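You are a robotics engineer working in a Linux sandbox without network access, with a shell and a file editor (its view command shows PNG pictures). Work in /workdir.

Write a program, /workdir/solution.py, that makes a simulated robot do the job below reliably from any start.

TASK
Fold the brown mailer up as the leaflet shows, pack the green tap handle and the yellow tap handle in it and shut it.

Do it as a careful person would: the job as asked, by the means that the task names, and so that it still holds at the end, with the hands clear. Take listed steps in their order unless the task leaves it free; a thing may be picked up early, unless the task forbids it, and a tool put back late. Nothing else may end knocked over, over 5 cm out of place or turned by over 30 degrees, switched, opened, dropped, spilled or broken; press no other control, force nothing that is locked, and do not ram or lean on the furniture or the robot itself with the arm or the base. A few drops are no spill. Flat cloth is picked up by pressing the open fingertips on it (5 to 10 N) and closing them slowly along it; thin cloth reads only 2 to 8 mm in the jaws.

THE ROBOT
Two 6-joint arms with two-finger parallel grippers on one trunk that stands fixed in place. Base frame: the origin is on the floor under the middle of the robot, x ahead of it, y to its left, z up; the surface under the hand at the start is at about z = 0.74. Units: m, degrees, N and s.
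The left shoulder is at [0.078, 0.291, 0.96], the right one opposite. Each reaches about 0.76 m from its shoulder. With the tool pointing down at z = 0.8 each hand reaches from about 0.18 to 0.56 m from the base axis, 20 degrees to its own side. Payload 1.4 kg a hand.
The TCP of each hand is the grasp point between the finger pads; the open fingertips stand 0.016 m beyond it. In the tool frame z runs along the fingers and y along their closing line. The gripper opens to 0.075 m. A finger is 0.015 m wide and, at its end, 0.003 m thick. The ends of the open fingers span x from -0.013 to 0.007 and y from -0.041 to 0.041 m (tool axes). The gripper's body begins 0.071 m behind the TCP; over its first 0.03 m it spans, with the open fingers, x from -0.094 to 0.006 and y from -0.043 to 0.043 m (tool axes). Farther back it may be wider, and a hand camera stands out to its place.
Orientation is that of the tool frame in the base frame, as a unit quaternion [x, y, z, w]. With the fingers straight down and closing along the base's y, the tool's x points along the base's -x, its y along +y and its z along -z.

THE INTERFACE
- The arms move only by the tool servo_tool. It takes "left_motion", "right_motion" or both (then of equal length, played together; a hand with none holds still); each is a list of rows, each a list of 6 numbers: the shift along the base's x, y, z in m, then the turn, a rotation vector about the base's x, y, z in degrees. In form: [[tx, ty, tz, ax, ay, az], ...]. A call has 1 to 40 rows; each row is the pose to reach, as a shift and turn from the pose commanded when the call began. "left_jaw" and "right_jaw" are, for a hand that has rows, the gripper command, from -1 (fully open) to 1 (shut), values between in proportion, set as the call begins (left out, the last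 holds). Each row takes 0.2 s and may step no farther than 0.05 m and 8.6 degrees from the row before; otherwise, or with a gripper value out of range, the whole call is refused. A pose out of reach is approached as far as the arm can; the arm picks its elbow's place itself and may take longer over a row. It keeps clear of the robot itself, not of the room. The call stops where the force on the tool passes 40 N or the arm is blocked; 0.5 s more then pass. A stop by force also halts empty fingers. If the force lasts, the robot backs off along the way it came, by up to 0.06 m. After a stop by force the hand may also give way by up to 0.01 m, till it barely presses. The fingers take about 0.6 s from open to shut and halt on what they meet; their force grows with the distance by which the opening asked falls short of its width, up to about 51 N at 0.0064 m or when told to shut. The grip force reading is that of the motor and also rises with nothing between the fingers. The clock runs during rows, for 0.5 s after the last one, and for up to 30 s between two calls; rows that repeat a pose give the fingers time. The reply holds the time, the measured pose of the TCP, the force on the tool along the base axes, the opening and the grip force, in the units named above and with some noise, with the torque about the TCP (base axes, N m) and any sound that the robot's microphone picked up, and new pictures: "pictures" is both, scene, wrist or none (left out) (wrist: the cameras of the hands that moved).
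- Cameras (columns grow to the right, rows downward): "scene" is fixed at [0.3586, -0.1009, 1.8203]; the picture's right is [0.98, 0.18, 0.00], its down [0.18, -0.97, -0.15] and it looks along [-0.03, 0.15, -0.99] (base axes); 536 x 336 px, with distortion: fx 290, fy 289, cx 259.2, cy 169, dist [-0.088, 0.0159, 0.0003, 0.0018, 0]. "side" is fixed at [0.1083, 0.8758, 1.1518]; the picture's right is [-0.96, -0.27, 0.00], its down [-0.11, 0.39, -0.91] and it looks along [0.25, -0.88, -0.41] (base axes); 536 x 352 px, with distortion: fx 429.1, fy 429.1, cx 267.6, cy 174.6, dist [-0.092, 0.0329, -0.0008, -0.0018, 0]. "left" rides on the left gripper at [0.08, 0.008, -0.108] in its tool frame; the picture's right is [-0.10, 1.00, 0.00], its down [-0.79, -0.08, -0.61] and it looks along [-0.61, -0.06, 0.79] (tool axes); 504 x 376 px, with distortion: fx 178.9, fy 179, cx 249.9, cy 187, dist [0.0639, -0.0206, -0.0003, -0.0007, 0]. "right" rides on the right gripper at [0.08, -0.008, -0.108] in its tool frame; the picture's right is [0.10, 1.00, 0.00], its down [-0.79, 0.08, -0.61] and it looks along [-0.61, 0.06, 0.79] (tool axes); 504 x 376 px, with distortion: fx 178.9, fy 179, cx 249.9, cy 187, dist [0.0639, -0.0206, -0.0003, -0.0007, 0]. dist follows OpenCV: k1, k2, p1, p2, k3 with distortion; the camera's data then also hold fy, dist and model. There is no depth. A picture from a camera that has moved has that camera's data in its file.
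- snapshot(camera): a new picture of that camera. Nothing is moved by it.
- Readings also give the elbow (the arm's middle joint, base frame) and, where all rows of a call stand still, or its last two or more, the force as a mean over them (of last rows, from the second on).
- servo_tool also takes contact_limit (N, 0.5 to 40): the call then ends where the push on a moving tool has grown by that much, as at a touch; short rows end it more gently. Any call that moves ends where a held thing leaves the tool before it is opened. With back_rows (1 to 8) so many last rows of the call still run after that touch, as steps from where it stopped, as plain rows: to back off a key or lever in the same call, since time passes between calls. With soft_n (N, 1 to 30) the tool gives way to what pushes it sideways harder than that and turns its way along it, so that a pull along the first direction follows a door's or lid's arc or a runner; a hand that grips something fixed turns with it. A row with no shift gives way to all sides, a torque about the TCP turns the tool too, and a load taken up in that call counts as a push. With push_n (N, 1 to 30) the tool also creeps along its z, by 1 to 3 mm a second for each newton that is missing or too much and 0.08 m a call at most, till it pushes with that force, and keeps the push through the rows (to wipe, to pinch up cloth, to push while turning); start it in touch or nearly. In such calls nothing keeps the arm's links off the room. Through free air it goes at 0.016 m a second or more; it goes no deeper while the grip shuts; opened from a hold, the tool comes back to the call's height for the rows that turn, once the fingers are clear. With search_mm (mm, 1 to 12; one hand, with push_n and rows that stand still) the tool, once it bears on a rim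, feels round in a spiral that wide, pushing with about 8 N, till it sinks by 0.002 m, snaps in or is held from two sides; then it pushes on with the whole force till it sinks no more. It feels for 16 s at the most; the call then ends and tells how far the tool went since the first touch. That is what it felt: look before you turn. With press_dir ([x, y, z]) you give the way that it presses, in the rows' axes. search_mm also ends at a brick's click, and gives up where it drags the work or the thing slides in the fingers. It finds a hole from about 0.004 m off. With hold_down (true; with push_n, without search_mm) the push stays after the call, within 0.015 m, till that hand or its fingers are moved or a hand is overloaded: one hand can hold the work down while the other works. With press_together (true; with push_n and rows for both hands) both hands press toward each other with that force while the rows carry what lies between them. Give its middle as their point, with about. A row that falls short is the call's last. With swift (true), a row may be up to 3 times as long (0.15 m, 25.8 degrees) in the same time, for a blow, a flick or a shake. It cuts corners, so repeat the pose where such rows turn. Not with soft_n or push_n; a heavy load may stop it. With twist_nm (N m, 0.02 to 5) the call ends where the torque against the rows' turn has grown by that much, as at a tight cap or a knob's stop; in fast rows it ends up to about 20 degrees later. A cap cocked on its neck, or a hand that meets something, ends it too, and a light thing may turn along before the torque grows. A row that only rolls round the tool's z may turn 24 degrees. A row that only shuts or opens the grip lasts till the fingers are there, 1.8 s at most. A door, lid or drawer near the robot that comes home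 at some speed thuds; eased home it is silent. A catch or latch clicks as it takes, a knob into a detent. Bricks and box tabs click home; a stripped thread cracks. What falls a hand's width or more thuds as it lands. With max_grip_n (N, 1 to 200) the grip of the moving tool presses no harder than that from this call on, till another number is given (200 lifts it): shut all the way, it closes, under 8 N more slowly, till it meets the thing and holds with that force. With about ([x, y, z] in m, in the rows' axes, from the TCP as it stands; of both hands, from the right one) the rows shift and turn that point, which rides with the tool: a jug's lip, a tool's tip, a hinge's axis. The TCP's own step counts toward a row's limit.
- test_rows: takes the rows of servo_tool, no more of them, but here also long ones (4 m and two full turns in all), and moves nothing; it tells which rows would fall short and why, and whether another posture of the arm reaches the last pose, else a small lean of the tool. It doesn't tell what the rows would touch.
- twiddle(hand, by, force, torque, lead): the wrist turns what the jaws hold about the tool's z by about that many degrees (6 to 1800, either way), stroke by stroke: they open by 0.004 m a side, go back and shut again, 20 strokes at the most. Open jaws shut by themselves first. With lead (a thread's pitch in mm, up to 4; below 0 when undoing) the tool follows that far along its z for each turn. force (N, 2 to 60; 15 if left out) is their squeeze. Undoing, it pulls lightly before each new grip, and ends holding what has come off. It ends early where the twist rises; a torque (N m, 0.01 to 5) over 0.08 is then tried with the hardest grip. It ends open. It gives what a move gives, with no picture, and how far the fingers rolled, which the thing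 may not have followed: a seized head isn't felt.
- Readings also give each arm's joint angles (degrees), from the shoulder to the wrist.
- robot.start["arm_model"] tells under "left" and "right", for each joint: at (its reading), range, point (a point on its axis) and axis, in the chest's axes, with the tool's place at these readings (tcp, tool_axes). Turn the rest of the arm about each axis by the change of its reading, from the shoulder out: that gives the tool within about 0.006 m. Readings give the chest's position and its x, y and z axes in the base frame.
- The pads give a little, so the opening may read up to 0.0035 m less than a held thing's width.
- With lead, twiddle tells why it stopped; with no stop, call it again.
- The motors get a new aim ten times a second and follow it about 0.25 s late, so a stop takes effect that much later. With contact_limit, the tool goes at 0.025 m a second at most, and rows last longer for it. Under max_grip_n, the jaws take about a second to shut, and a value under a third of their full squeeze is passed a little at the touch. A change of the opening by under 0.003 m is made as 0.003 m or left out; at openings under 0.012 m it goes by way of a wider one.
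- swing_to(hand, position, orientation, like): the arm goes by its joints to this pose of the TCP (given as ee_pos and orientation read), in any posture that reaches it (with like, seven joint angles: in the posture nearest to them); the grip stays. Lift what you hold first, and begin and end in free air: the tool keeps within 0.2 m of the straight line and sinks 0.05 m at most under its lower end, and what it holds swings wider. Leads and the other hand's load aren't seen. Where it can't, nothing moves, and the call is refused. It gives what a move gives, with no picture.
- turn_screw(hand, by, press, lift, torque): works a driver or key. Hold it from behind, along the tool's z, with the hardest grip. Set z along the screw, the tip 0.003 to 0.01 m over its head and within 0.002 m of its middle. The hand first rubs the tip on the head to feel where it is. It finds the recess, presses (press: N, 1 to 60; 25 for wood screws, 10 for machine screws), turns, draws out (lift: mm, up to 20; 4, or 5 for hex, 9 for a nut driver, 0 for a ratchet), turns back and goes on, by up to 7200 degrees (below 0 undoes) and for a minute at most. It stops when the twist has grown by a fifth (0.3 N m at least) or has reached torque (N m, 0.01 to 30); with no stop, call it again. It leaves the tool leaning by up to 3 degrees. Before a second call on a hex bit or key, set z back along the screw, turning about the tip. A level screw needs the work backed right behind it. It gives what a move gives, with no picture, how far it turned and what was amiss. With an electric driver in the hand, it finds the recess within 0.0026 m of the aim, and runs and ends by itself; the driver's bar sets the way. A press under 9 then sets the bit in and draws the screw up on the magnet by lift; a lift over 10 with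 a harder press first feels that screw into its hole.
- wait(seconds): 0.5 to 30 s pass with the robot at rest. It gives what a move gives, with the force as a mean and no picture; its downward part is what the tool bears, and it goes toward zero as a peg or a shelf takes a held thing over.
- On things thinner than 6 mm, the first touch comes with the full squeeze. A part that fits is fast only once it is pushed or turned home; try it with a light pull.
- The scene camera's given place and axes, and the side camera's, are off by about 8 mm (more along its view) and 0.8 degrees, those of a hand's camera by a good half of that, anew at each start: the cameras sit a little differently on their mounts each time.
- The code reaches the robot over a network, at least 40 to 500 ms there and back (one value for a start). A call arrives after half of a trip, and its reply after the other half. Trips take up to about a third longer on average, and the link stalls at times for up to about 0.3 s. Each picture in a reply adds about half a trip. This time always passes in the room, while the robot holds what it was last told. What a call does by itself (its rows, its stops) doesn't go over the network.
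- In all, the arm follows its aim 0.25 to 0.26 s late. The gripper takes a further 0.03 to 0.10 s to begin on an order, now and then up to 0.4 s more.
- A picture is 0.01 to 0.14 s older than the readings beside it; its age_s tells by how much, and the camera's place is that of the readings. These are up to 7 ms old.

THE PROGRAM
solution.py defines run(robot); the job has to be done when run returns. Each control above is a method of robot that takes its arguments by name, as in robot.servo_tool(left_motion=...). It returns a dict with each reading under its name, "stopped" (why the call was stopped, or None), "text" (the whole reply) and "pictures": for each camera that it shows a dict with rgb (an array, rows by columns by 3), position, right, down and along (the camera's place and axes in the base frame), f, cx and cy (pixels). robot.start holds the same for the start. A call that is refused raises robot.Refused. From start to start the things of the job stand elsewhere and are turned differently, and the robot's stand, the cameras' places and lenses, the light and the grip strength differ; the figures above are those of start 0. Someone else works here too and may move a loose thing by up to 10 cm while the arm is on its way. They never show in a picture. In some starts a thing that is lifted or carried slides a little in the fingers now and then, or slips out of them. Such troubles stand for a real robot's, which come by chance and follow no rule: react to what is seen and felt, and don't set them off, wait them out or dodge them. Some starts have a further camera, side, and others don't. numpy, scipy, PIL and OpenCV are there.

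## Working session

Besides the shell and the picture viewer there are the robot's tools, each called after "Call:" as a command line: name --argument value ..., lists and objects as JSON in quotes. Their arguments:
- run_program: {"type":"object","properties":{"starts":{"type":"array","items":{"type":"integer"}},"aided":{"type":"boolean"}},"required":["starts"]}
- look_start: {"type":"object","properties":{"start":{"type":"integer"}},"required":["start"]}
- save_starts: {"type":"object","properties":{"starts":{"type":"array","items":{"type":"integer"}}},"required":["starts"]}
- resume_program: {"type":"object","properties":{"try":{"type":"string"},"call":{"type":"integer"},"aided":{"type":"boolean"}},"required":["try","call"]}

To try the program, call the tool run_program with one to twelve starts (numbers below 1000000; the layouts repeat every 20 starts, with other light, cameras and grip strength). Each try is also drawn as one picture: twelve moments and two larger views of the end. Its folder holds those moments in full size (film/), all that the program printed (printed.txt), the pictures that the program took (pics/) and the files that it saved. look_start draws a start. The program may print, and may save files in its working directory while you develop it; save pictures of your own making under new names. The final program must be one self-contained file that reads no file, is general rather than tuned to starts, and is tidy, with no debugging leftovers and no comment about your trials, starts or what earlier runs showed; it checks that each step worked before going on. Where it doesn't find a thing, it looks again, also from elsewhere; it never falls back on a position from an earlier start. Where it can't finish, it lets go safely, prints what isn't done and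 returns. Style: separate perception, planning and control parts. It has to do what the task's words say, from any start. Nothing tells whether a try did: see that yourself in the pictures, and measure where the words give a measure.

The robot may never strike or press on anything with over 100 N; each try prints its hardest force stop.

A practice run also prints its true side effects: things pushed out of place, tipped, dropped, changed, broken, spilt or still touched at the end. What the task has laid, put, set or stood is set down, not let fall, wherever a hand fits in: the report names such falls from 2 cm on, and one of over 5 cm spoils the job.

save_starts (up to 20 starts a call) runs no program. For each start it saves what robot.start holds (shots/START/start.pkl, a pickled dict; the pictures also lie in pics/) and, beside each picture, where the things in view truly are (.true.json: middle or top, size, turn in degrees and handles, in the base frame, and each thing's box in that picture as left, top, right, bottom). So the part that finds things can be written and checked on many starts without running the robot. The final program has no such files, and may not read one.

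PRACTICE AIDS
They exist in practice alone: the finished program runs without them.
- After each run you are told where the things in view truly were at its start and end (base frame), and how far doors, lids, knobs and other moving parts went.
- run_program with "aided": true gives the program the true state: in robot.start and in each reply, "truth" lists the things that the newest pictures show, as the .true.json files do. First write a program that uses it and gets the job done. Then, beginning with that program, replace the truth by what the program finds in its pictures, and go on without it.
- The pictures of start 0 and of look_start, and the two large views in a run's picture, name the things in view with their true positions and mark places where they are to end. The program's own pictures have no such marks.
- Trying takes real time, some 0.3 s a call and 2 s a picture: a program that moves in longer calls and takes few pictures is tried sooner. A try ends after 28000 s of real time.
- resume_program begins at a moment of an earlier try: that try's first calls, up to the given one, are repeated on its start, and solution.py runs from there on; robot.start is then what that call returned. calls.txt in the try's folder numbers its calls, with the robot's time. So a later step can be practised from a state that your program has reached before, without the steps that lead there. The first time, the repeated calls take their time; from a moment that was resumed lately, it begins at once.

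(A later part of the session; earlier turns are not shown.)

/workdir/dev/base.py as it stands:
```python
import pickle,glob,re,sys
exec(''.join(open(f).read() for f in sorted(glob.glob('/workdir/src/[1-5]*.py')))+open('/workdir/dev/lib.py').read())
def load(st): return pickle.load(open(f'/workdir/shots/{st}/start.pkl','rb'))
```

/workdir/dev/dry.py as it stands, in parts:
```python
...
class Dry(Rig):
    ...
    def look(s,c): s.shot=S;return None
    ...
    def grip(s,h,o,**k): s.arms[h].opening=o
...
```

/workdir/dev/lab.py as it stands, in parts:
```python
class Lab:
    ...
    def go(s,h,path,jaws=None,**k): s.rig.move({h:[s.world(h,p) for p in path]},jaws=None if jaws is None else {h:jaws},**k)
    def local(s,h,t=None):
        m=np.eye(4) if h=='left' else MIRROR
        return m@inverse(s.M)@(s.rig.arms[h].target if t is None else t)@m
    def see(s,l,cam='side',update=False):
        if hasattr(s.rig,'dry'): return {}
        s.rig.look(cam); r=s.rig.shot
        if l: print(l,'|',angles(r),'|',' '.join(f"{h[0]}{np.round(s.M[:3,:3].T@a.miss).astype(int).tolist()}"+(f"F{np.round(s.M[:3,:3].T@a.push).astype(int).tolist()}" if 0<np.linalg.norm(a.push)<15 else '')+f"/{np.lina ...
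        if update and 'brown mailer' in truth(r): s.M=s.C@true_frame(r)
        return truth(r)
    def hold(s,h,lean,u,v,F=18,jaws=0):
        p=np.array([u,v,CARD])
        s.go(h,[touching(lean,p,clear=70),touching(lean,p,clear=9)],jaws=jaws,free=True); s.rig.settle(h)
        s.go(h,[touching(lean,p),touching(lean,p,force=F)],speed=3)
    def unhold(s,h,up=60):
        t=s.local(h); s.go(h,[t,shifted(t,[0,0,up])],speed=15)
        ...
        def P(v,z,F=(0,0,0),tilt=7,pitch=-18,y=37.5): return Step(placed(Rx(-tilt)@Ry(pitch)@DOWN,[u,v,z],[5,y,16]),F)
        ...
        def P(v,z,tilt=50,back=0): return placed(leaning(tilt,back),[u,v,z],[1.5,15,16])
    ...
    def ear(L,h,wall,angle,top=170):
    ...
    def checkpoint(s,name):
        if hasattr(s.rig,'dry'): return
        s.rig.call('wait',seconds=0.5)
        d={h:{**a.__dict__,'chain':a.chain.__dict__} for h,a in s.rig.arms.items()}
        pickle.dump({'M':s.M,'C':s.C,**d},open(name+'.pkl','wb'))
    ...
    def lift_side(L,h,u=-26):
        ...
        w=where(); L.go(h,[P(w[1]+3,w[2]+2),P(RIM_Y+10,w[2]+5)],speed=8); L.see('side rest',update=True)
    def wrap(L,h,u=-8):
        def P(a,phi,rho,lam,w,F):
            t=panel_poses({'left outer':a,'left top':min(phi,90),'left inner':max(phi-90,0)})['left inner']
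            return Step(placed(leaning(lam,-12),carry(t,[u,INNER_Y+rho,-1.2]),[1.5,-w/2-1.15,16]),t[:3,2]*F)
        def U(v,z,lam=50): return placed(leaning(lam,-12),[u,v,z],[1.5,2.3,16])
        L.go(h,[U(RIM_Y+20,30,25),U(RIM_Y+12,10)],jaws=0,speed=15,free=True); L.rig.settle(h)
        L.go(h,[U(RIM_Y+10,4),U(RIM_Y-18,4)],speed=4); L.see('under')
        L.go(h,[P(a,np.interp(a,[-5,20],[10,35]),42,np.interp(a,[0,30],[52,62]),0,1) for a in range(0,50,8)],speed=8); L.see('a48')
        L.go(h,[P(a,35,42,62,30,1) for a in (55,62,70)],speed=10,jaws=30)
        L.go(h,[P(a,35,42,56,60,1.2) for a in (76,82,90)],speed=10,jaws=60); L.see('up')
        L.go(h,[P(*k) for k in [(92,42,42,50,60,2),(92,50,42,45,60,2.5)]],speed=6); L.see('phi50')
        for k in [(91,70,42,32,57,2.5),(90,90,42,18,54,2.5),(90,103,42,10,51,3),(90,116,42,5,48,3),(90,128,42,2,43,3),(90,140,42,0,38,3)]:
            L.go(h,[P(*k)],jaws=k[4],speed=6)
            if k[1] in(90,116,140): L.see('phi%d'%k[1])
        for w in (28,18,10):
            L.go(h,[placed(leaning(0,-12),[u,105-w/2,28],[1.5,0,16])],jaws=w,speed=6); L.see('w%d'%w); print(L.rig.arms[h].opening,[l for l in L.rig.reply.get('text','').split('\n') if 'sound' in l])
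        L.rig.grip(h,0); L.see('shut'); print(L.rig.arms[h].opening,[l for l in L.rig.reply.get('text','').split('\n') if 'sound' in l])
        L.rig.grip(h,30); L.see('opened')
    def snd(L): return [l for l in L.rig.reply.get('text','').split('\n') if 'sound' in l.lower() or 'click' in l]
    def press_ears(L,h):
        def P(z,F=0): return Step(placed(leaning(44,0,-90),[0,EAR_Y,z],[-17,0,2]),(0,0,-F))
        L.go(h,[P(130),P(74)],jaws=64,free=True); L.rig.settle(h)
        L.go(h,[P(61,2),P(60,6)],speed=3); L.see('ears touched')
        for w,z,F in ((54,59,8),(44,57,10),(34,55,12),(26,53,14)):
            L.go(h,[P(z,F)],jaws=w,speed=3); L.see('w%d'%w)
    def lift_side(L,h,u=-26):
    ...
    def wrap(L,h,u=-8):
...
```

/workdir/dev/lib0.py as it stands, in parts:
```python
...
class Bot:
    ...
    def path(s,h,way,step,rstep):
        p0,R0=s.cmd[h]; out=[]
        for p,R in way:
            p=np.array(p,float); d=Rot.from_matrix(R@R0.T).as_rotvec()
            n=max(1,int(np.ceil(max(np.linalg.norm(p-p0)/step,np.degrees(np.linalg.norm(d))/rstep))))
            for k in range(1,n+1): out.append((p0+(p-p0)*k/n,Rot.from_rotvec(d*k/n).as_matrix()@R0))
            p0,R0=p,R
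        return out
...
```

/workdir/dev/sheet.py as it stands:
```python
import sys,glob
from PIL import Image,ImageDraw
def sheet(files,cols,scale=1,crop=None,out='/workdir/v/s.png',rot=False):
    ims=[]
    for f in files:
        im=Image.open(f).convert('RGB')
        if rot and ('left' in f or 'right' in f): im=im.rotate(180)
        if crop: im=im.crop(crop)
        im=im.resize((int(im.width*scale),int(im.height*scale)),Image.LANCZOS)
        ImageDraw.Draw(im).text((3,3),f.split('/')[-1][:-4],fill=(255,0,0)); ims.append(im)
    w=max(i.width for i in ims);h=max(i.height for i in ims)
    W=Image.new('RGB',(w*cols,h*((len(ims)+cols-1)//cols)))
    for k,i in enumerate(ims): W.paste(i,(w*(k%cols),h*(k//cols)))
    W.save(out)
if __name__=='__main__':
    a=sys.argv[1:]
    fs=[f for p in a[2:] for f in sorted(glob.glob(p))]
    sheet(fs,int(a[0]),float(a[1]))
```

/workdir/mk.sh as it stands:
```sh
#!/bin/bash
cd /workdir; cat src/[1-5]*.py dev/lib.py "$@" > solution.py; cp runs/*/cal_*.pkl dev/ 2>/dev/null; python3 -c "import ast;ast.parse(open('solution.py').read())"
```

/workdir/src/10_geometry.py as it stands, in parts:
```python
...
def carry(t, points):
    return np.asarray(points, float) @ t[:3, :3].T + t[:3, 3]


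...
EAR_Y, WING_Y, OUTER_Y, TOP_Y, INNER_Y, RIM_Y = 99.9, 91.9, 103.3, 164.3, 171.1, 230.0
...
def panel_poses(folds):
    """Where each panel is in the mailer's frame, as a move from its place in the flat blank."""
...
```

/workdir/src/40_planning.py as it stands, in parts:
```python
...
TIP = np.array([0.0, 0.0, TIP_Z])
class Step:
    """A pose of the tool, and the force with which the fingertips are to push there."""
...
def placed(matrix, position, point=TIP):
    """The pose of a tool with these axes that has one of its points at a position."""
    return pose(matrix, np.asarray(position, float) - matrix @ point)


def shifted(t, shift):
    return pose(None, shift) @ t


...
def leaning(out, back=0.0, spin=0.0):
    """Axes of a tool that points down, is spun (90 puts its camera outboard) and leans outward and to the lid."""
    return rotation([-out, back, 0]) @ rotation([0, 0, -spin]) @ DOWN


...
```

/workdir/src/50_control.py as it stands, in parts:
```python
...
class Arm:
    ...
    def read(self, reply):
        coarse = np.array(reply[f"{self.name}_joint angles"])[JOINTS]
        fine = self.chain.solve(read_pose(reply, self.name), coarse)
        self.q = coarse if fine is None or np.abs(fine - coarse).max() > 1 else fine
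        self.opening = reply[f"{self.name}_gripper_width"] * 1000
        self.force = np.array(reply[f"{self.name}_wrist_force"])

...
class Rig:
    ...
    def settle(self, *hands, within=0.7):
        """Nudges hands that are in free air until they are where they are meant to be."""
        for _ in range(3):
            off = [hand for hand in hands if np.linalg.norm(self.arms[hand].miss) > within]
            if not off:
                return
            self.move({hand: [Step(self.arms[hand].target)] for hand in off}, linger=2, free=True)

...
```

Call:
resume_program --try "041_start3" --call 153 --aided true

```text
start 3: the program ran to its end; ended at 529 s after 87 calls; force stops 0; side effects: handle box right front ear is still touched; handle box right back ear is still touched; picture: runs/048_start3/film.png
truly, at the start (base frame, m): brown mailer middle [0.368, 0.042, 0.741], turned -90.0 degrees; green tap handle middle [0.475, 0.423, 0.749], turned -91.0 degrees; brown mailer inside top [0.372, 0.042, 0.743], turned -90.0 degrees; yellow tap handle middle [0.566, -0.192, 0.749], turned -173.0 degrees; brown mailer left wall top middle [0.368, 0.21, 0.741], turned to -0.0 degrees (shut 90.0, open 0.0); brown mailer left outer wall middle [0.368, 0.176, 0.741], turned to -0.0 degrees (shut 90.0, open 0.0); brown mailer left inner wall middle [0.368, 0.243, 0.741], turned to -0.0 degrees (shut 90.0, open 0.0); brown mailer left front ear middle [0.287, 0.165, 0.741], turned to -0.0 degrees (shut 90.0, open 0.0); brown mailer left back ear middle [0.449, 0.165, 0.741], turned to 0.0 degrees (shut 90.0, open 0.0); brown mailer front wall middle [0.286, 0.042, 0.741], turned to 0.0 degrees (shut 90.0, open 0.0); brown mailer back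 wall middle [0.45, 0.042, 0.741], turned to -0.0 degrees (shut 90.0, open 0.0); brown mailer left lid wing middle [0.53, 0.157, 0.741], turned to 0.0 degrees (shut 90.0, open 0.0); brown mailer lid middle [0.531, 0.043, 0.741], turned to -0.0 degrees (shut 90.0, open 0.0); brown mailer right front ear middle [0.288, -0.08, 0.741], turned to -0.0 degrees (shut 90.0, open 0.0); brown mailer right outer wall middle [0.368, -0.092, 0.741], turned to -0.0 degrees (shut 90.0, open 0.0); brown mailer right inner wall middle [0.368, -0.158, 0.741], turned to -0.0 degrees (shut 90.0, open 0.0)
truly, at the end (base frame, m): brown mailer middle [0.434, 0.014, 0.741], turned -103.0 degrees; green tap handle middle [0.475, 0.423, 0.749], turned -91.0 degrees; brown mailer inside top [0.438, 0.013, 0.743], turned -103.0 degrees; yellow tap handle middle [0.566, -0.192, 0.749], turned -173.0 degrees; brown mailer left outer wall middle [0.465, 0.145, 0.742], turned to 0.0 degrees (shut 90.0, open 0.0); brown mailer left front ear middle [0.411, 0.146, 0.771], turned to -1.3 degrees (shut 90.0, open 0.0); brown mailer right back ear middle [0.449, -0.077, 0.771], turned to 129.3 degrees (shut 90.0, open 0.0); brown mailer right front ear middle [0.382, -0.069, 0.771], turned to 108.6 degrees (shut 90.0, open 0.0); brown mailer left back ear middle [0.519, 0.119, 0.77], turned to -12.6 degrees (shut 90.0, open 0.0); brown mailer left wall top middle [0.473, 0.178, 0.742], turned to -0.0 degrees (shut 90.0, open 0.0); brown mailer right outer wall middle [0.403, -0.116, 0.742], turned to 0.1 degrees (shut 90.0, open 0.0); brown mailer front wall middle [0.383, 0.026, 0.772], turned to 88.7 degrees (shut 90.0, open 0.0); brown mailer back wall middle [0.486, 0.002, 0.772], turned to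 86.8 degrees (shut 90.0, open 0.0); brown mailer right lid wing middle [0.488, -0.115, 0.845], turned to 21.0 degrees (shut 90.0, open 0.0); brown mailer left inner wall middle [0.48, 0.21, 0.742], turned to -0.0 degrees (shut 90.0, open 0.0); brown mailer right wall top middle [0.395, -0.149, 0.742], turned to -0.1 degrees (shut 90.0, open 0.0)
truly, parts that move: brown mailer left wall top turns from 90 (shut) to 0 (open) degrees: -0 at the start, -0.1 to -0 on the way, -0 at the end; brown mailer left outer wall turns from 90 (shut) to 0 (open) degrees: -0 at the start, -0 to 0.1 on the way, 0 at the end; brown mailer left inner wall turns from 90 (shut) to 0 (open) degrees: -0 at the start, -0 to -0 on the way, -0 at the end; brown mailer left front ear turns from 90 (shut) to 0 (open) degrees: -0 at the start, -6.5 to 7.5 on the way, -1.3 at the end; brown mailer left back ear turns from 90 (shut) to 0 (open) degrees: 0 at the start, -12.7 to 0 on the way, -12.6 at the end; brown mailer front wall turns from 90 (shut) to 0 (open) degrees: 0 at the start, 0 to 88.7 on the way, 88.7 at the end; brown mailer back wall turns from 90 (shut) to 0 (open) degrees: -0 at the start, -0 to 86.8 on the way, 86.8 at the end; brown mailer left lid wing turns from 90 (shut) to 0 (open) degrees: 0 at the start, 0 to 0.1 on the way, 0.1 at the end
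0,t0 | l[4, -1, 4]/19 r[6, 0, 4]F[0, 0, -10]/9
w34 | B=76 F=77 Lbe=-13 Lfe=-1 Rbe=92 Rfe=88 Rw=21 M=[413.0, 36.0, 741.0],4.0,t0 | l[4, -1, 4]/18 r[6, 1, 5]F[0, 0, -12]/10
w26 | B=79 F=80 Lbe=-13 Lfe=-1 Rbe=92 Rfe=87 Rw=21 M=[413.0, 36.0, 741.0],4.0,t0 | l[4, -1, 4]/19 r[7, 1, 5]F[0, 0, -14]/11
free | B=79 F=80 lid=-40 Lbe=-13 Lfe=-1 Rbe=92 Rfe=87 Rw=21 M=[413.0, 36.0, 741.0],4.0,t0 | l[-3, 1, -1]/1 r[7, 1, 5]F[0, 0, -14]/11
front ear top | B=83 F=84 lid=-39 Lfe=1 Rbe=116 Rfe=98 Rw=21 M=[440.0, 20.0, 741.0],-14.0,t0 | l[0, 0, 0]F[0, 0, 0]/2 r[7, 1, 8]F[0, 0, -14]/10
front ear done | B=83 F=85 lid=-39 Lfe=1 Rbe=117 Rfe=98 Rw=21 M=[440.0, 20.0, 741.0],-15.0,t0 | l[-2, 0, 0]/1 r[7, 1, 8]F[0, 0, -14]/10
back ear top | B=86 F=87 Lbe=-13 Lfe=-2 Rbe=125 Rfe=106 Rw=21 M=[435.0, 15.0, 741.0],-13.0,t0 | l[-2, -1, -2]F[0, 0, -1]/2 r[8, 1, 9]F[0, 0, -14]/10
back ear done | B=86 F=87 lid=-39 Lfe=-1 Rbe=125 Rfe=106 Rw=21 M=[435.0, 15.0, 741.0],-13.0,t0 | l[-2, 0, -1]/1 r[8, 1, 9]F[0, 0, -14]/9
side arc | B=86 F=87 lid=-39 Lfe=-1 Rbe=126 Rfe=107 Rw=21 M=[434.0, 15.0, 741.0],-13.0,t0 | l[5, 4, 7]F[0, -2, -4]/3 r[8, 1, 9]F[0, 0, -14]/10
side rest | B=86 F=88 lid=-39 Lfe=-1 Rbe=126 Rfe=107 Rw=21 M=[434.0, 15.0, 741.0],-13.0,t0 | l[-2, 1, -1]/1 r[8, 1, 9]F[0, 0, -14]/9
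up | B=86 F=88 Lbe=-13 Lfe=-1 Rbe=128 Rfe=108 Rw=21 M=[434.0, 15.0, 741.0],-13.0,t0 | l[3, 3, 4]F[0, -1, -1]/2 r[7, 3, 10]F[0, 0, -14]/10
phi116 | B=86 F=88 Lbe=-13 Lfe=-1 Rbe=128 Rfe=108 Rw=21 M=[434.0, 15.0, 741.0],-13.0,t0 | l[7, -10, 9]F[0, 2, -4]/4 r[7, 3, 10]F[0, 0, -14]/10
phi140 | B=87 F=88 Lbe=-13 Lfe=-1 Rbe=129 Rfe=108 Rw=21 M=[434.0, 14.0, 741.0],-13.0,t0 | l[6, -13, 7]F[0, 3, -2]/3 r[7, 3, 10]F[0, 0, -14]/10
w27 | B=87 F=88 Lbe=-13 Lfe=-1 Rbe=129 Rfe=108 Rw=21 M=[434.0, 14.0, 741.0],-13.0,t0 | l[0, -4, 0]/2 r[7, 3, 10]F[0, 0, -14]/9
27.0 []
w20 | B=87 F=88 Lbe=-13 Lfe=-1 Rbe=129 Rfe=108 Rw=21 M=[434.0, 14.0, 741.0],-13.0,t0 | l[-2, 0, -2]/0 r[7, 3, 10]F[0, 0, -14]/10
20.0 []
w13 | B=87 F=89 Lbe=-13 Lfe=-1 Rbe=129 Rfe=108 Rw=21 M=[434.0, 14.0, 741.0],-13.0,t0 | l[-2, 0, -2]/2 r[7, 3, 10]F[0, 0, -14]/9
13.0 []
w9 | B=87 F=89 Lbe=-13 Lfe=-1 Rbe=129 Rfe=108 Rw=21 M=[434.0, 14.0, 741.0],-13.0,t0 | l[2, -1, 0]/2 r[7, 3, 10]F[0, 0, -14]/8
8.0 []
[]
shut | B=87 F=89 Lbe=-13 Lfe=-1 Rbe=129 Rfe=108 Rw=21 M=[434.0, 14.0, 741.0],-13.0,t0 | l[1, -1, 0]/2 r[7, 3, 10]F[0, 0, -14]/9
0.0
opened | B=87 F=89 Lbe=-13 Lfe=-1 Rbe=129 Rfe=109 Rw=21 M=[434.0, 14.0, 741.0],-13.0,t0 | l[1, -1, 0]/1 r[7, 3, 10]F[0, 0, -14]/9
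```

```bash
cd /workdir; head -8 runs/048_start3/printed.txt; ls runs/048_start3/pics | grep png | head -30; ls runs/048_start3/film; python3 - <<'EOF'
import glob,sys
sys.path.insert(0,'dev')
from sheet import sheet
fs=sorted(glob.glob('runs/048_start3/pics/*side.png'))
sheet([fs[i] for i in (0,4,5,6,7,8)],3,1.5,crop=(100,60,440,320))
EOF
```

```text
ears touched | B=68 F=70 Lbe=-13 Lfe=-1 Rbe=92 Rfe=86 Rw=21 M=[413.0, 36.0, 741.0],4.0,t0 | l[4, -1, 4]/18 r[5, 0, 3]F[0, 0, -6]/4
w54 | B=71 F=70 Lbe=-13 Lfe=-1 Rbe=92 Rfe=86 Rw=21 M=[413.0, 36.0, 741.0],4.0,t0 | l[4, -1, 4]/18 r[6, 0, 4]F[0, 0, -8]/7
w44 | B=73 F=73 Lbe=-13 Lfe=-1 Rbe=93 Rfe=88 Rw=21 M=[413.0, 36.0, 741.0],4.0,t0 | l[4, -1, 4]/19 r[6, 0, 4]F[0, 0, -10]/9
w34 | B=76 F=77 Lbe=-13 Lfe=-1 Rbe=92 Rfe=88 Rw=21 M=[413.0, 36.0, 741.0],4.0,t0 | l[4, -1, 4]/18 r[6, 1, 5]F[0, 0, -12]/10
w26 | B=79 F=80 Lbe=-13 Lfe=-1 Rbe=92 Rfe=87 Rw=21 M=[413.0, 36.0, 741.0],4.0,t0 | l[4, -1, 4]/19 r[7, 1, 5]F[0, 0, -14]/11
free | B=79 F=80 lid=-40 Lbe=-13 Lfe=-1 Rbe=92 Rfe=87 Rw=21 M=[413.0, 36.0, 741.0],4.0,t0 | l[-3, 1, -1]/1 r[7, 1, 5]F[0, 0, -14]/11
front ear top | B=83 F=84 lid=-39 Lfe=1 Rbe=116 Rfe=98 Rw=21 M=[440.0, 20.0, 741.0],-14.0,t0 | l[0, 0, 0]F[0, 0, 0]/2 r[7, 1, 8]F[0, 0, -14]/10
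front ear done | B=83 F=85 lid=-39 Lfe=1 Rbe=117 Rfe=98 Rw=21 M=[440.0, 20.0, 741.0],-15.0,t0 | l[-2, 0, 0]/1 r[7, 1, 8]F[0, 0, -14]/10
196_side.png
198_side.png
201_side.png
203_side.png
205_side.png
207_side.png
220_side.png
224_side.png
237_side.png
240_side.png
249_side.png
251_side.png
262_side.png
268_side.png
271_side.png
274_side.png
276_side.png
278_side.png
280_side.png
283_side.png
285_side.png
286_left.png
00_350s.png
01_369s.png
02_369s.png
03_389s.png
04_412s.png
05_434s.png
06_434s.png
07_460s.png
08_486s.png
09_513s.png
10_513s.png
11_529s.png
```

View /workdir/v/s.png

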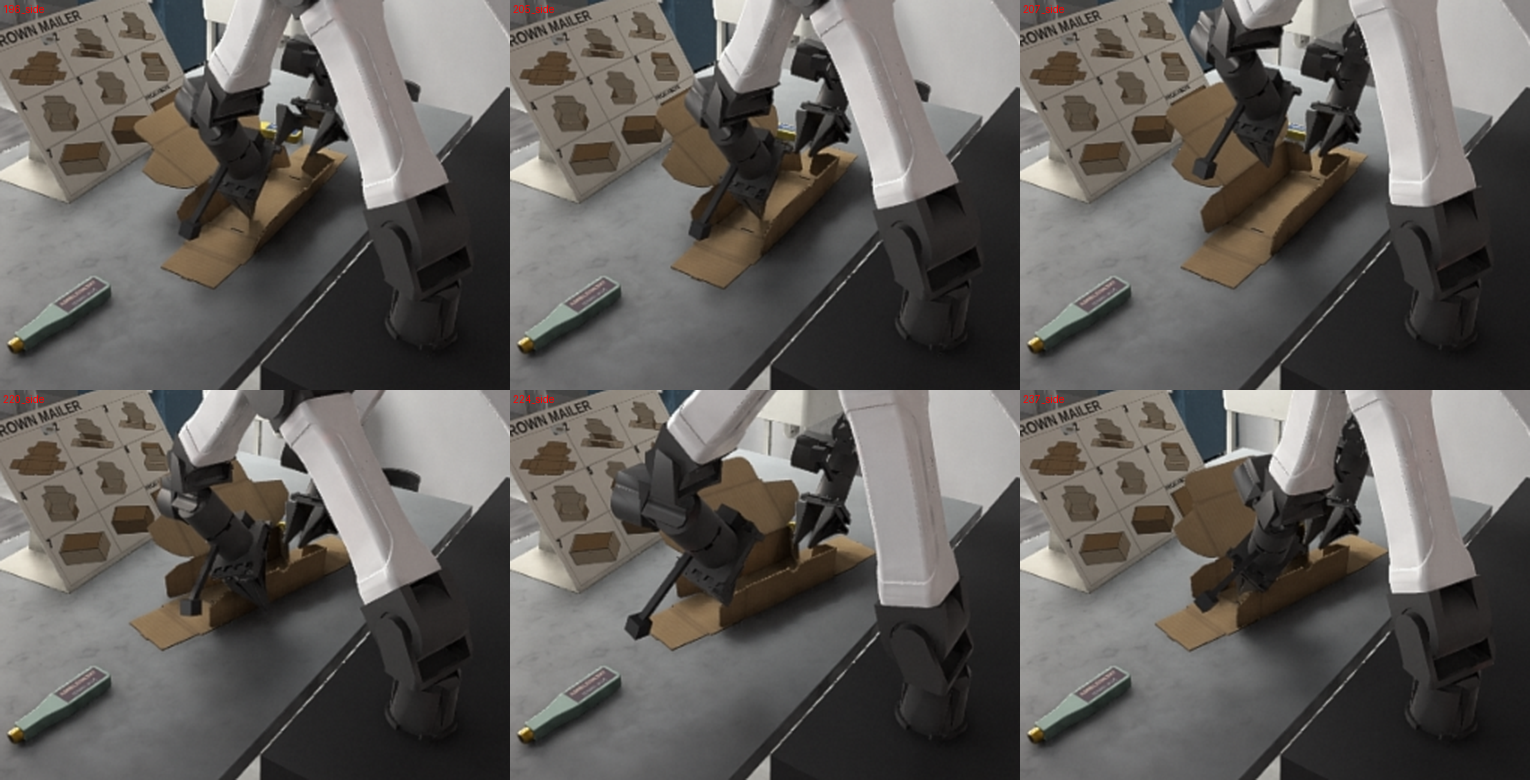

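```bash
cd /workdir; python3 - <<'EOF'
s=open('dev/lab.py').read()
s=s.replace("""        for w,z,F in ((54,59,8),(44,57,10),(34,55,12),(26,53,14)):
            L.go(h,[P(z,F)],jaws=w,speed=3); L.see('w%d'%w)""","""        for w,z,F in ((52,59,9),(40,57,12),(28,54,14),(18,52,15),(10,50,15)):
            L.go(h,[P(z,F)],jaws=w,speed=3)
            if w<20: L.see('w%d'%w)""").replace("; L.see('ears touched')","")
open('dev/lab.py','w').write(s)
EOF
cat > dev/e23.py <<'EOF'
def run(robot):
    L=Lab(robot,'/workdir/runs/041_start3/ears.pkl'); h,o='left','right'
    L.unhold(h,90); L.hold(o,(35,0,90),0,-45); L.see('held',update=True)
    for w in ('front','back'): L.ear(h,w,74)
    L.lift_side(h); L.checkpoint('side'); L.unhold(o,110); L.press_ears(o); L.checkpoint('pressed'); L.wrap(h)
EOF
./mk.sh dev/lab.py dev/e23.py; cd dev; python3 dry.py 3 lab.py e23.py 2>&1 | grep -E "line|Error|Trouble"
```

```text
line [3, 28, 16] ['right'] arms -27 trunk 157 low 53 joint 53
line [3, 29, 16] ['right'] arms -27 trunk 128 low 44 joint 58
line [4, 91, 16] ['left'] arms -6 trunk 36 low 38 joint 13
line [4, 92, 50] ['left'] arms 4 trunk 150 low 50 joint 37
line [4, 92, 50] ['left'] arms 1 trunk 175 low 54 joint 42
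line [4, 92, 50] ['left'] arms 2 trunk 181 low 54 joint 41
line [4, 92, 50] ['left'] arms 1 trunk 175 low 57 joint 35
line [4, 92, 50] ['left'] arms 1 trunk 174 low 56 joint 33
line [4, 93, 16] ['left'] arms 1 trunk 148 low 49 joint 35
line [4, 92, 50] ['left'] arms 6 trunk 149 low 35 joint 45
line [4, 92, 50] ['left'] arms 1 trunk 121 low 38 joint 40
line [4, 92, 50] ['left'] arms 1 trunk 109 low 42 joint 39
line [4, 92, 50] ['left'] arms 0 trunk 121 low 53 joint 44
line [4, 92, 50] ['left'] arms 1 trunk 131 low 54 joint 49
line [4, 93, 16] ['left'] arms 0 trunk 112 low 33 joint 38
line [5, 147, 16] ['left'] arms 4 trunk 106 low 46 joint 52
line [5, 148, 16] ['left'] arms 6 trunk 103 low 106 joint 50
  File "/workdir/dev/dry.py", line 43, in <module>
  File "e23.py", line 5, in run
  File "lab.py", line 133, in press_ears
  File "lab.py", line 16, in go
  File "/workdir/dev/dry.py", line 22, in move
  File "<string>", line 629, in trace
base.Trouble: the right arm cannot reach a pose that it needs
```

```bash
cd /workdir; cat > dev/e23.py <<'EOF'
def run(robot):
    L=Lab(robot,'/workdir/runs/041_start3/ears.pkl'); h,o='left','right'
    L.go(h,[L.local(h),shifted(L.local(h),[0,0,70]),shifted(L.local(h),[0,90,90])],speed=15); L.hold(o,(35,0,90),0,55); L.see('held',update=True)
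    for w in ('front','back'): L.ear(h,w,74)
    L.lift_side(h); L.checkpoint('side'); L.unhold(o,90); L.go(o,[placed(leaning(30,-10,0),[0,130,140])]); L.press_ears(o); L.checkpoint('pressed'); L.wrap(h)
EOF
./mk.sh dev/lab.py dev/e23.py; cd dev; python3 dry.py 3 lab.py e23.py 2>&1 | grep -E "line|Error|Trouble"
```

```text
(no output)
```

Call:
resume_program --try "041_start3" --call 153 --aided true

```text
start 3: the program ran to its end; ended at 545 s after 91 calls; force stops 0; side effects: handle box left inner is still touched; handle box right front ear is still touched; handle box right back ear is still touched; picture: runs/049_start3/film.png
truly, at the start (base frame, m): brown mailer middle [0.368, 0.042, 0.741], turned -90.0 degrees; green tap handle middle [0.475, 0.423, 0.749], turned -91.0 degrees; brown mailer inside top [0.372, 0.042, 0.743], turned -90.0 degrees; yellow tap handle middle [0.566, -0.192, 0.749], turned -173.0 degrees; brown mailer left wall top middle [0.368, 0.21, 0.741], turned to -0.0 degrees (shut 90.0, open 0.0); brown mailer left outer wall middle [0.368, 0.176, 0.741], turned to -0.0 degrees (shut 90.0, open 0.0); brown mailer left inner wall middle [0.368, 0.243, 0.741], turned to -0.0 degrees (shut 90.0, open 0.0); brown mailer left front ear middle [0.287, 0.165, 0.741], turned to -0.0 degrees (shut 90.0, open 0.0); brown mailer left back ear middle [0.449, 0.165, 0.741], turned to 0.0 degrees (shut 90.0, open 0.0); brown mailer front wall middle [0.286, 0.042, 0.741], turned to 0.0 degrees (shut 90.0, open 0.0); brown mailer back wall middle [0.45, 0.042, 0.741], turned to -0.0 degrees (shut 90.0, open 0.0); brown mailer left lid wing middle [0.53, 0.157, 0.741], turned to 0.0 degrees (shut 90.0, open 0.0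); brown mailer lid middle [0.531, 0.043, 0.741], turned to -0.0 degrees (shut 90.0, open 0.0); brown mailer right front ear middle [0.288, -0.08, 0.741], turned to -0.0 degrees (shut 90.0, open 0.0); brown mailer right outer wall middle [0.368, -0.092, 0.741], turned to -0.0 degrees (shut 90.0, open 0.0); brown mailer right inner wall middle [0.368, -0.158, 0.741], turned to -0.0 degrees (shut 90.0, open 0.0)
truly, at the end (base frame, m): brown mailer middle [0.414, 0.037, 0.741], turned -87.0 degrees; green tap handle middle [0.475, 0.423, 0.749], turned -91.0 degrees; brown mailer inside top [0.418, 0.038, 0.743], turned -87.0 degrees; yellow tap handle middle [0.566, -0.192, 0.749], turned -173.0 degrees; brown mailer left front ear middle [0.378, 0.134, 0.772], turned to 93.4 degrees (shut 90.0, open 0.0); brown mailer left back ear middle [0.439, 0.137, 0.772], turned to 93.4 degrees (shut 90.0, open 0.0); brown mailer left inner wall middle [0.408, 0.167, 0.757], turned to 9.5 degrees (shut 90.0, open 0.0); brown mailer right back ear middle [0.448, -0.061, 0.772], turned to 89.1 degrees (shut 90.0, open 0.0); brown mailer right front ear middle [0.387, -0.067, 0.772], turned to 82.6 degrees (shut 90.0, open 0.0); brown mailer left outer wall middle [0.408, 0.171, 0.743], turned to 2.8 degrees (shut 90.0, open 0.0); brown mailer right outer wall middle [0.42, -0.096, 0.742], turned to 0.7 degrees (shut 90.0, open 0.0); brown mailer left wall top middle [0.406, 0.198, 0.746], turned to 149.9 degrees (shut 90.0, open 0.0); brown mailer right lid wing middle [0.501, -0.072, 0.845], turned to 20.9 degrees (shut 90.0, open 0.0); brown mailer right wall top middle [0.421, -0.13, 0.742], turned to -0.1 degrees (shut 90.0, open 0.0); brown mailer front wall middle [0.36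, 0.035, 0.772], turned to 86.1 degrees (shut 90.0, open 0.0); brown mailer back wall middle [0.466, 0.04, 0.772], turned to 87.2 degrees (shut 90.0, open 0.0)
truly, parts that move: brown mailer left wall top turns from 90 (shut) to 0 (open) degrees: -0 at the start, -0.1 to 152.6 on the way, 149.9 at the end; brown mailer left outer wall turns from 90 (shut) to 0 (open) degrees: -0 at the start, -0.1 to 41.6 on the way, 2.8 at the end; brown mailer left inner wall turns from 90 (shut) to 0 (open) degrees: -0 at the start, -0 to 16.5 on the way, 9.5 at the end; brown mailer left front ear turns from 90 (shut) to 0 (open) degrees: -0 at the start, -1 to 158.1 on the way, 93.4 at the end; brown mailer left back ear turns from 90 (shut) to 0 (open) degrees: 0 at the start, -15.1 to 157.9 on the way, 93.4 at the end; brown mailer front wall turns from 90 (shut) to 0 (open) degrees: 0 at the start, 0 to 92.7 on the way, 86.1 at the end; brown mailer back wall turns from 90 (shut) to 0 (open) degrees: -0 at the start, -0 to 87.2 on the way, 87.2 at the end; brown mailer left lid wing turns from 90 (shut) to 0 (open) degrees: 0 at the start, 0 to 0.1 on the way, 0.1 at the end
held | B=68 F=70 Lbe=-13 Lfe=-1 Rbe=90 Rfe=86 M=[413.0, 36.0, 741.0],4.0,t0 | l[-2, -1, 0]/0 r[7, 2, 7]/19
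front ear top | B=68 F=69 Lbe=-13 Lfe=158 Rbe=90 Rfe=84 M=[413.0, 36.0, 741.0],4.0,t0 | l[0, 0, 1]F[-1, 0, 1]/2 r[7, 1, 6]/19
front ear done | B=68 F=69 Lbe=-13 Lfe=90 Rbe=90 Rfe=84 M=[413.0, 36.0, 741.0],4.0,t0 | l[-1, 2, -1]/1 r[8, 1, 6]/19
back ear top | B=67 F=69 lid=-41 Lbe=158 Lfe=90 Rbe=90 Rfe=84 M=[414.0, 35.0, 741.0],3.0,t0 | l[-2, -1, -2]F[1, 0, 1]/2 r[7, 2, 7]/19
back ear done | B=67 F=69 Lbe=89 Lfe=90 Rbe=90 Rfe=84 M=[414.0, 35.0, 741.0],3.0,t0 | l[-1, 1, -1]/1 r[7, 1, 7]/19
side arc | B=67 F=69 Lbe=89 Lfe=90 Lt=50 Li=16 Rbe=90 Rfe=84 M=[414.0, 35.0, 741.0],3.0,t0 | l[0, -18, 3]F[0, -2, -4]/7 r[7, 1, 7]/19
side rest | B=67 F=69 Lbe=89 Lfe=90 Lt=23 Li=3 Rbe=90 Rfe=84 M=[414.0, 36.0, 741.0],3.0,t0 | l[-1, 1, -1]/0 r[7, 1, 7]/19
w18 | B=84 F=82 Lfe=90 Lt=23 Li=3 Rbe=91 Rfe=85 Rw=21 M=[414.0, 36.0, 741.0],3.0,t0 | l[0, 1, 0]/2 r[6, 0, 7]/13
w10 | B=87 F=86 Lfe=90 Lt=23 Li=3 Rbe=91 Rfe=85 Rw=21 M=[414.0, 36.0, 741.0],3.0,t0 | l[0, 1, 0]/2 r[7, 0, 8]/12
up | B=87 Lbe=95 Lfe=96 Lo=33 Lt=112 Li=10 Rbe=91 Rfe=84 Ro=1 Rw=21 M=[414.0, 36.0, 741.0],3.0,t0 | l[0, -6, -1]F[0, -1, -1]/7 r[7, 1, 8]/12
phi116 | B=87 Lbe=89 Lfe=90 Lo=18 Lt=125 Li=10 Rbe=91 Rfe=85 Ro=1 Rw=21 M=[414.0, 36.0, 741.0],3.0,t0 | l[2, -14, 8]F[0, 2, -4]/3 r[7, 1, 8]/12
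phi140 | B=87 F=86 Lbe=92 Lfe=92 Lo=11 Lt=136 Li=10 Rbe=91 Rfe=85 Ro=1 Rw=21 M=[414.0, 36.0, 741.0],3.0,t0 | l[2, -17, 6]F[0, 3, -2]/2 r[7, 0, 8]/11
w27 | B=87 F=86 Lbe=95 Lfe=94 Lo=10 Lt=141 Li=11 Rbe=91 Rfe=85 Ro=1 Rw=21 M=[414.0, 36.0, 741.0],3.0,t0 | l[2, -13, -2]/3 r[7, 0, 8]/11
27.2 []
w20 | B=87 F=86 Lbe=95 Lfe=94 Lo=7 Lt=146 Li=10 Rbe=91 Rfe=85 Ro=1 Rw=21 M=[414.0, 36.0, 741.0],3.0,t0 | l[2, -7, -4]/2 r[7, 0, 8]/13
20.400000000000002 []
w13 | B=87 F=86 Lbe=95 Lfe=94 Lo=3 Lt=151 Li=10 Rbe=91 Rfe=85 Ro=1 Rw=21 M=[414.0, 36.0, 741.0],3.0,t0 | l[1, -1, -6]/3 r[7, 1, 8]/13
12.8 []
w9 | B=87 F=86 Lbe=94 Lfe=94 Lo=2 Lt=152 Li=10 Rbe=91 Rfe=85 Ro=1 Rw=21 M=[414.0, 36.0, 741.0],3.0,t0 | l[1, 1, -8]/5 r[7, 1, 8]/12
10.200000000000001 []
[]
shut | B=87 F=86 Lbe=94 Lfe=94 Lt=152 Li=11 Rbe=89 Rfe=83 Ro=1 Rw=21 M=[413.0, 37.0, 741.0],3.0,t0 | l[0, 2, -9]/3 r[8, 0, 8]/11
2.2
opened | B=87 F=86 Lbe=93 Lfe=93 Lo=3 Lt=150 Li=10 Rbe=89 Rfe=83 Ro=1 Rw=21 M=[414.0, 37.0, 741.0],3.0,t0 | l[1, 4, -9]/1 r[8, 0, 8]/12
```

```bash
cd /workdir; grep wait runs/049_start3/calls.txt; python3 - <<'EOF'
s=open('dev/lab.py').read()
i=s.rindex("    def wrap(L,h,u=-8):")
s=s[:i]+'''    def wrap(L,h,u=-8,phi0=45):
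        def P(a,phi,rho,lam,w,F):
            t=panel_poses({'left outer':a,'left top':min(phi*.77,90),'left inner':phi-min(phi*.77,90)})['left inner']
            return Step(placed(leaning(lam,-12),carry(t,[u,INNER_Y+rho,-1.2]),[1.5,-w/2-1.15,16]),t[:3,2]*F)
        def U(v,z,lam=50): return placed(leaning(lam,-12),[u,v,z],[1.5,2.3,16])
        L.go(h,[U(RIM_Y+20,30,25),U(RIM_Y+12,10)],jaws=0,speed=15,free=True); L.rig.settle(h)
        L.go(h,[U(RIM_Y+6,6),U(RIM_Y-28,6)],speed=4)
        L.go(h,[P(a,np.interp(a,[-5,12],[22,phi0]),30+a*.15,np.interp(a,[0,30],[52,62]),0,1) for a in range(0,50,8)],speed=8); L.see('a48')
        L.go(h,[P(a,phi0,30+a*.15,62,30,1) for a in (55,62,70)],speed=10,jaws=30)
        L.go(h,[P(a,phi0,30+a*.15,56,60,1.2) for a in (76,82,90)],speed=10,jaws=60); L.see('up')
        L.go(h,[P(*k) for k in [(92,phi0+5,43,50,60,2),(92,phi0+12,43,42,60,2.5)]],speed=6)
        for k in [(91,72,42,32,57,2.5),(90,90,42,18,54,2.5),(90,103,42,10,51,3),(90,116,42,5,48,3),(90,128,42,2,43,3),(90,140,42,0,38,3)]:
            L.go(h,[P(*k)],jaws=k[4],speed=6)
            if k[1] in(90,116,140): L.see('phi%d'%k[1])
        for w,z in ((28,24),(19,20),(10,16)):
            L.go(h,[placed(leaning(0,-12),[u,105-w/2,z],[1.5,0,16])],jaws=w,speed=6); s=L.snd(); L.see('w%d'%w); print(L.rig.arms[h].opening,s)
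        L.checkpoint('squeezed')
        L.rig.grip(h,0); print(L.snd()); L.see('shut'); print(L.rig.arms[h].opening)
        L.rig.grip(h,40); L.see('opened'); L.rig.look(h)
'''
open('dev/lab.py','w').write(s)
EOF
cat > dev/e24.py <<'EOF'
def run(robot):
    L=Lab(robot,'/workdir/runs/049_start3/pressed.pkl'); h,o='left','right'
    L.wrap(h)
EOF
./mk.sh dev/lab.py dev/e24.py; cd dev; python3 dry.py 3 lab.py e24.py 2>&1 | grep -E "line|Error|Trouble"
```

```text
122 284.5 s wait
153 351.8 s wait
201 463.1 s wait
214 492.8 s wait
239 538.3 s wait
```

Call:
resume_program --try "049_start3" --call 214 --aided true

```text
start 3: the program ran to its end; ended at 548 s after 32 calls; force stops 0; side effects: handle box left inner is still touched; handle box right front ear is still touched; handle box right back ear is still touched; picture: runs/050_start3/film.png
truly, at the start (base frame, m): brown mailer middle [0.368, 0.042, 0.741], turned -90.0 degrees; green tap handle middle [0.475, 0.423, 0.749], turned -91.0 degrees; brown mailer inside top [0.372, 0.042, 0.743], turned -90.0 degrees; yellow tap handle middle [0.566, -0.192, 0.749], turned -173.0 degrees; brown mailer left wall top middle [0.368, 0.21, 0.741], turned to -0.0 degrees (shut 90.0, open 0.0); brown mailer left outer wall middle [0.368, 0.176, 0.741], turned to -0.0 degrees (shut 90.0, open 0.0); brown mailer left inner wall middle [0.368, 0.243, 0.741], turned to -0.0 degrees (shut 90.0, open 0.0); brown mailer left front ear middle [0.287, 0.165, 0.741], turned to -0.0 degrees (shut 90.0, open 0.0); brown mailer left back ear middle [0.449, 0.165, 0.741], turned to 0.0 degrees (shut 90.0, open 0.0); brown mailer front wall middle [0.286, 0.042, 0.741], turned to 0.0 degrees (shut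 90.0, open 0.0); brown mailer back wall middle [0.45, 0.042, 0.741], turned to -0.0 degrees (shut 90.0, open 0.0); brown mailer left lid wing middle [0.53, 0.157, 0.741], turned to 0.0 degrees (shut 90.0, open 0.0); brown mailer lid middle [0.531, 0.043, 0.741], turned to -0.0 degrees (shut 90.0, open 0.0); brown mailer right front ear middle [0.288, -0.08, 0.741], turned to -0.0 degrees (shut 90.0, open 0.0); brown mailer right outer wall middle [0.368, -0.092, 0.741], turned to -0.0 degrees (shut 90.0, open 0.0); brown mailer right inner wall middle [0.368, -0.158, 0.741], turned to -0.0 degrees (shut 90.0, open 0.0)
truly, at the end (base frame, m): brown mailer middle [0.414, 0.037, 0.741], turned -88.0 degrees; green tap handle middle [0.475, 0.423, 0.749], turned -91.0 degrees; brown mailer inside top [0.418, 0.037, 0.743], turned -88.0 degrees; yellow tap handle middle [0.566, -0.192, 0.749], turned -173.0 degrees; brown mailer left outer wall middle [0.41, 0.141, 0.772], turned to 87.9 degrees (shut 90.0, open 0.0); brown mailer left inner wall middle [0.41, 0.122, 0.778], turned to 85.6 degrees (shut 90.0, open 0.0); brown mailer left wall top middle [0.41, 0.139, 0.804], turned to 69.9 degrees (shut 90.0, open 0.0); brown mailer left front ear middle [0.379, 0.136, 0.772], turned to 89.2 degrees (shut 90.0, open 0.0); brown mailer left back ear middle [0.44, 0.138, 0.771], turned to 89.2 degrees (shut 90.0, open 0.0); brown mailer right back ear middle [0.448, -0.062, 0.771], turned to 90.2 degrees (shut 90.0, open 0.0); brown mailer right front ear middle [0.387, -0.067, 0.772], turned to 83.5 degrees (shut 90.0, open 0.0); brown mailer right outer wall middle [0.419, -0.097, 0.742], turned to 0.9 degrees (shut 90.0, open 0.0); brown mailer right lid wing middle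 [0.5, -0.073, 0.845], turned to 20.9 degrees (shut 90.0, open 0.0); brown mailer right wall top middle [0.421, -0.131, 0.742], turned to -0.1 degrees (shut 90.0, open 0.0); brown mailer front wall middle [0.361, 0.034, 0.772], turned to 86.5 degrees (shut 90.0, open 0.0); brown mailer back wall middle [0.467, 0.039, 0.772], turned to 87.7 degrees (shut 90.0, open 0.0)
truly, parts that move: brown mailer left wall top turns from 90 (shut) to 0 (open) degrees: -0 at the start, -0.1 to 98 on the way, 69.9 at the end; brown mailer left outer wall turns from 90 (shut) to 0 (open) degrees: -0 at the start, -0.1 to 90.4 on the way, 87.9 at the end; brown mailer left inner wall turns from 90 (shut) to 0 (open) degrees: -0 at the start, -0 to 110.8 on the way, 85.6 at the end; brown mailer left front ear turns from 90 (shut) to 0 (open) degrees: -0 at the start, -1 to 158.1 on the way, 89.2 at the end; brown mailer left back ear turns from 90 (shut) to 0 (open) degrees: 0 at the start, -15.1 to 157.9 on the way, 89.2 at the end; brown mailer front wall turns from 90 (shut) to 0 (open) degrees: 0 at the start, 0 to 92.7 on the way, 86.5 at the end; brown mailer back wall turns from 90 (shut) to 0 (open) degrees: -0 at the start, -0 to 87.7 on the way, 87.7 at the end; brown mailer left lid wing turns from 90 (shut) to 0 (open) degrees: 0 at the start, 0 to 0.1 on the way, 0.1 at the end
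a48 | B=87 Lbe=89 Lfe=90 Lo=40 Lt=41 Li=10 Rbe=93 Rfe=87 Ro=3 Rw=21 M=[414.0, 36.0, 746.0],3.0,t2 | l[-1, -1, 3]F[0, -1, 0]/2 r[7, 1, 7]/12
up | B=87 Lbe=89 Lfe=90 Lo=88 Lt=37 Li=9 Rbe=91 Rfe=84 Ro=1 Rw=21 M=[414.0, 36.0, 741.0],3.0,t0 | l[0, 0, 2]F[0, -1, -1]/0 r[7, 1, 7]/11
phi90 | F=86 Lbe=90 Lfe=90 Lo=90 Lt=72 Li=14 Rbe=91 Rfe=84 Ro=1 Rw=21 M=[414.0, 36.0, 741.0],3.0,t0 | l[1, 1, 1]F[0, 0, -2]/3 r[7, 1, 7]/12
phi116 | F=86 Lbe=89 Lfe=90 Lo=87 Lt=92 Li=26 Rbe=91 Rfe=84 Ro=1 Rw=21 M=[414.0, 36.0, 741.0],3.0,t0 | l[1, -2, 1]F[0, 1, -3]/3 r[7, 1, 8]/12
phi140 | B=87 F=86 Lbe=89 Lfe=89 Lo=89 Lt=98 Li=44 Rbe=90 Rfe=84 Ro=1 Rw=21 M=[414.0, 36.0, 741.0],3.0,t0 | l[1, -4, 1]F[0, 2, -2]/1 r[7, 1, 8]/12
w28 | B=87 F=86 Lbe=89 Lfe=90 Lo=89 Lt=98 Li=55 Rbe=89 Rfe=83 Ro=1 Rw=21 M=[414.0, 38.0, 741.0],2.0,t0 | l[1, -1, -5]/3 r[8, 1, 8]/12
26.200000000000003 []
w19 | B=87 F=86 Lbe=90 Lfe=90 Lo=90 Lt=94 Li=67 Rbe=89 Rfe=83 Ro=1 Rw=21 M=[414.0, 37.0, 741.0],2.0,t0 | l[0, 0, -9]/7 r[7, 1, 8]/11
20.0 []
w10 | B=87 F=86 Lbe=90 Lfe=90 Lo=90 Lt=76 Li=92 Rbe=89 Rfe=82 Ro=1 Rw=21 M=[414.0, 37.0, 741.0],2.0,t0 | l[0, 3, -13]/9 r[7, 1, 8]/13
15.0 []
[]
shut | B=88 F=86 Lbe=90 Lfe=90 Lo=90 Lt=69 Li=111 Rbe=90 Rfe=83 Ro=1 Rw=21 M=[414.0, 37.0, 741.0],2.0,t0 | l[0, 1, -13]/6 r[8, 1, 8]/12
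8.6
opened | B=88 F=86 Lbe=89 Lfe=89 Lo=88 Lt=70 Li=86 Rbe=90 Rfe=84 Ro=1 Rw=21 M=[414.0, 37.0, 741.0],2.0,t0 | l[0, 1, -13]/1 r[8, 1, 8]/12
```

```bash
cd /workdir; ls runs/050_start3/pics | grep -v side; grep -n wait runs/050_start3/calls.txt | tail -1; python3 - <<'EOF'
import glob,sys
sys.path.insert(0,'dev')
from sheet import sheet
fs=sorted(glob.glob('runs/050_start3/pics/*left.png'))
sheet(fs,1,2.2)
EOF
```

```text
294_left.json
294_left.png
241:241 541.2 s wait
```

View /workdir/v/s.png

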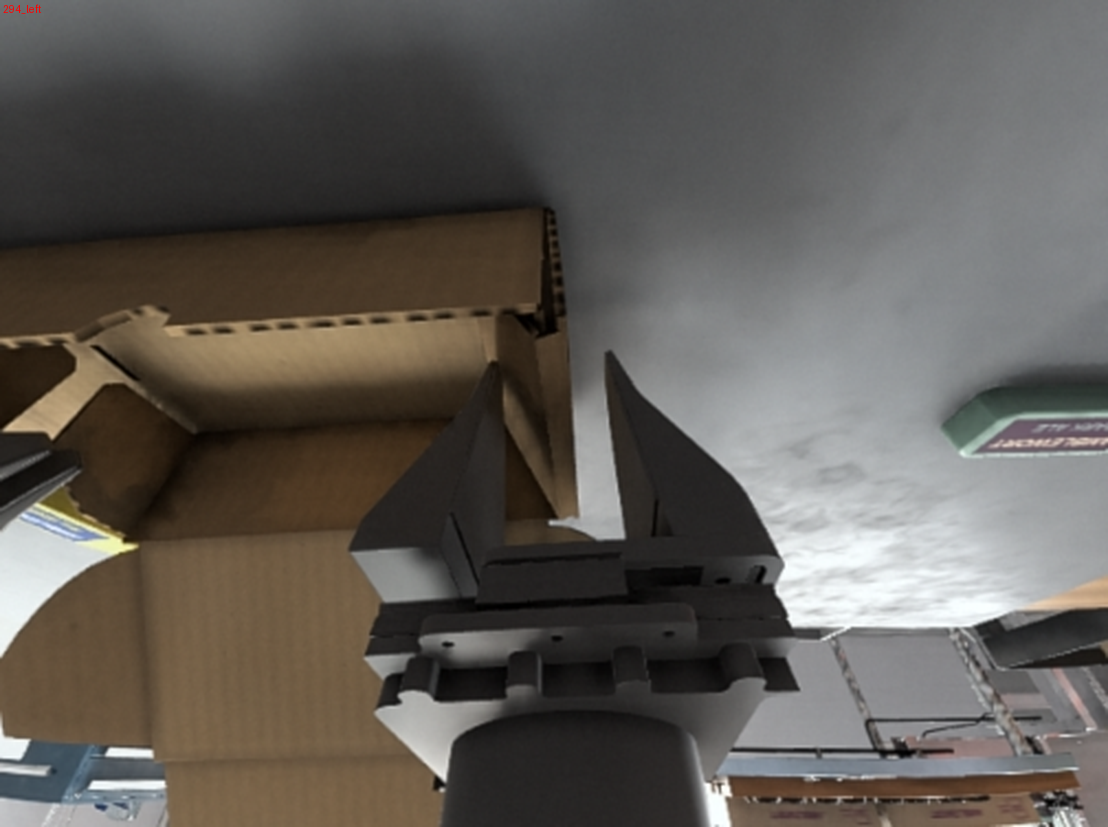

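```bash
cd /workdir; cat > dev/e24.py <<'EOF'
def run(robot):
    L=Lab(robot,'/workdir/runs/050_start3/squeezed.pkl'); h,o='left','right'; A=L.rig.arms[h]
    def rep(l): s=L.snd(); g=L.rig.reply[h+'_grasp_force']; L.see(l); print('   ',A.opening,g,s,carry(L.local(h,A.pose),TIP))
    t=L.local(h,A.pose); L.go(h,[t]); L.rig.grip(h,0); rep('shut')
    L.go(h,[Step(t,(0,0,-14))]); rep('down')
    for g in (20,12,8,5):
        L.rig.grip(h,0,max_grip_n=g); rep('g%d'%g)
    L.go(h,[Step(shifted(t,[0,0,-8]),(0,0,-14))]); rep('down')
    L.rig.grip(h,0,max_grip_n=200); rep('shut')
    L.go(h,[L.local(h,A.pose)]); L.rig.grip(h,40); rep('opened')
EOF
./mk.sh dev/lab.py dev/e24.py
```

```text
(no output)
```

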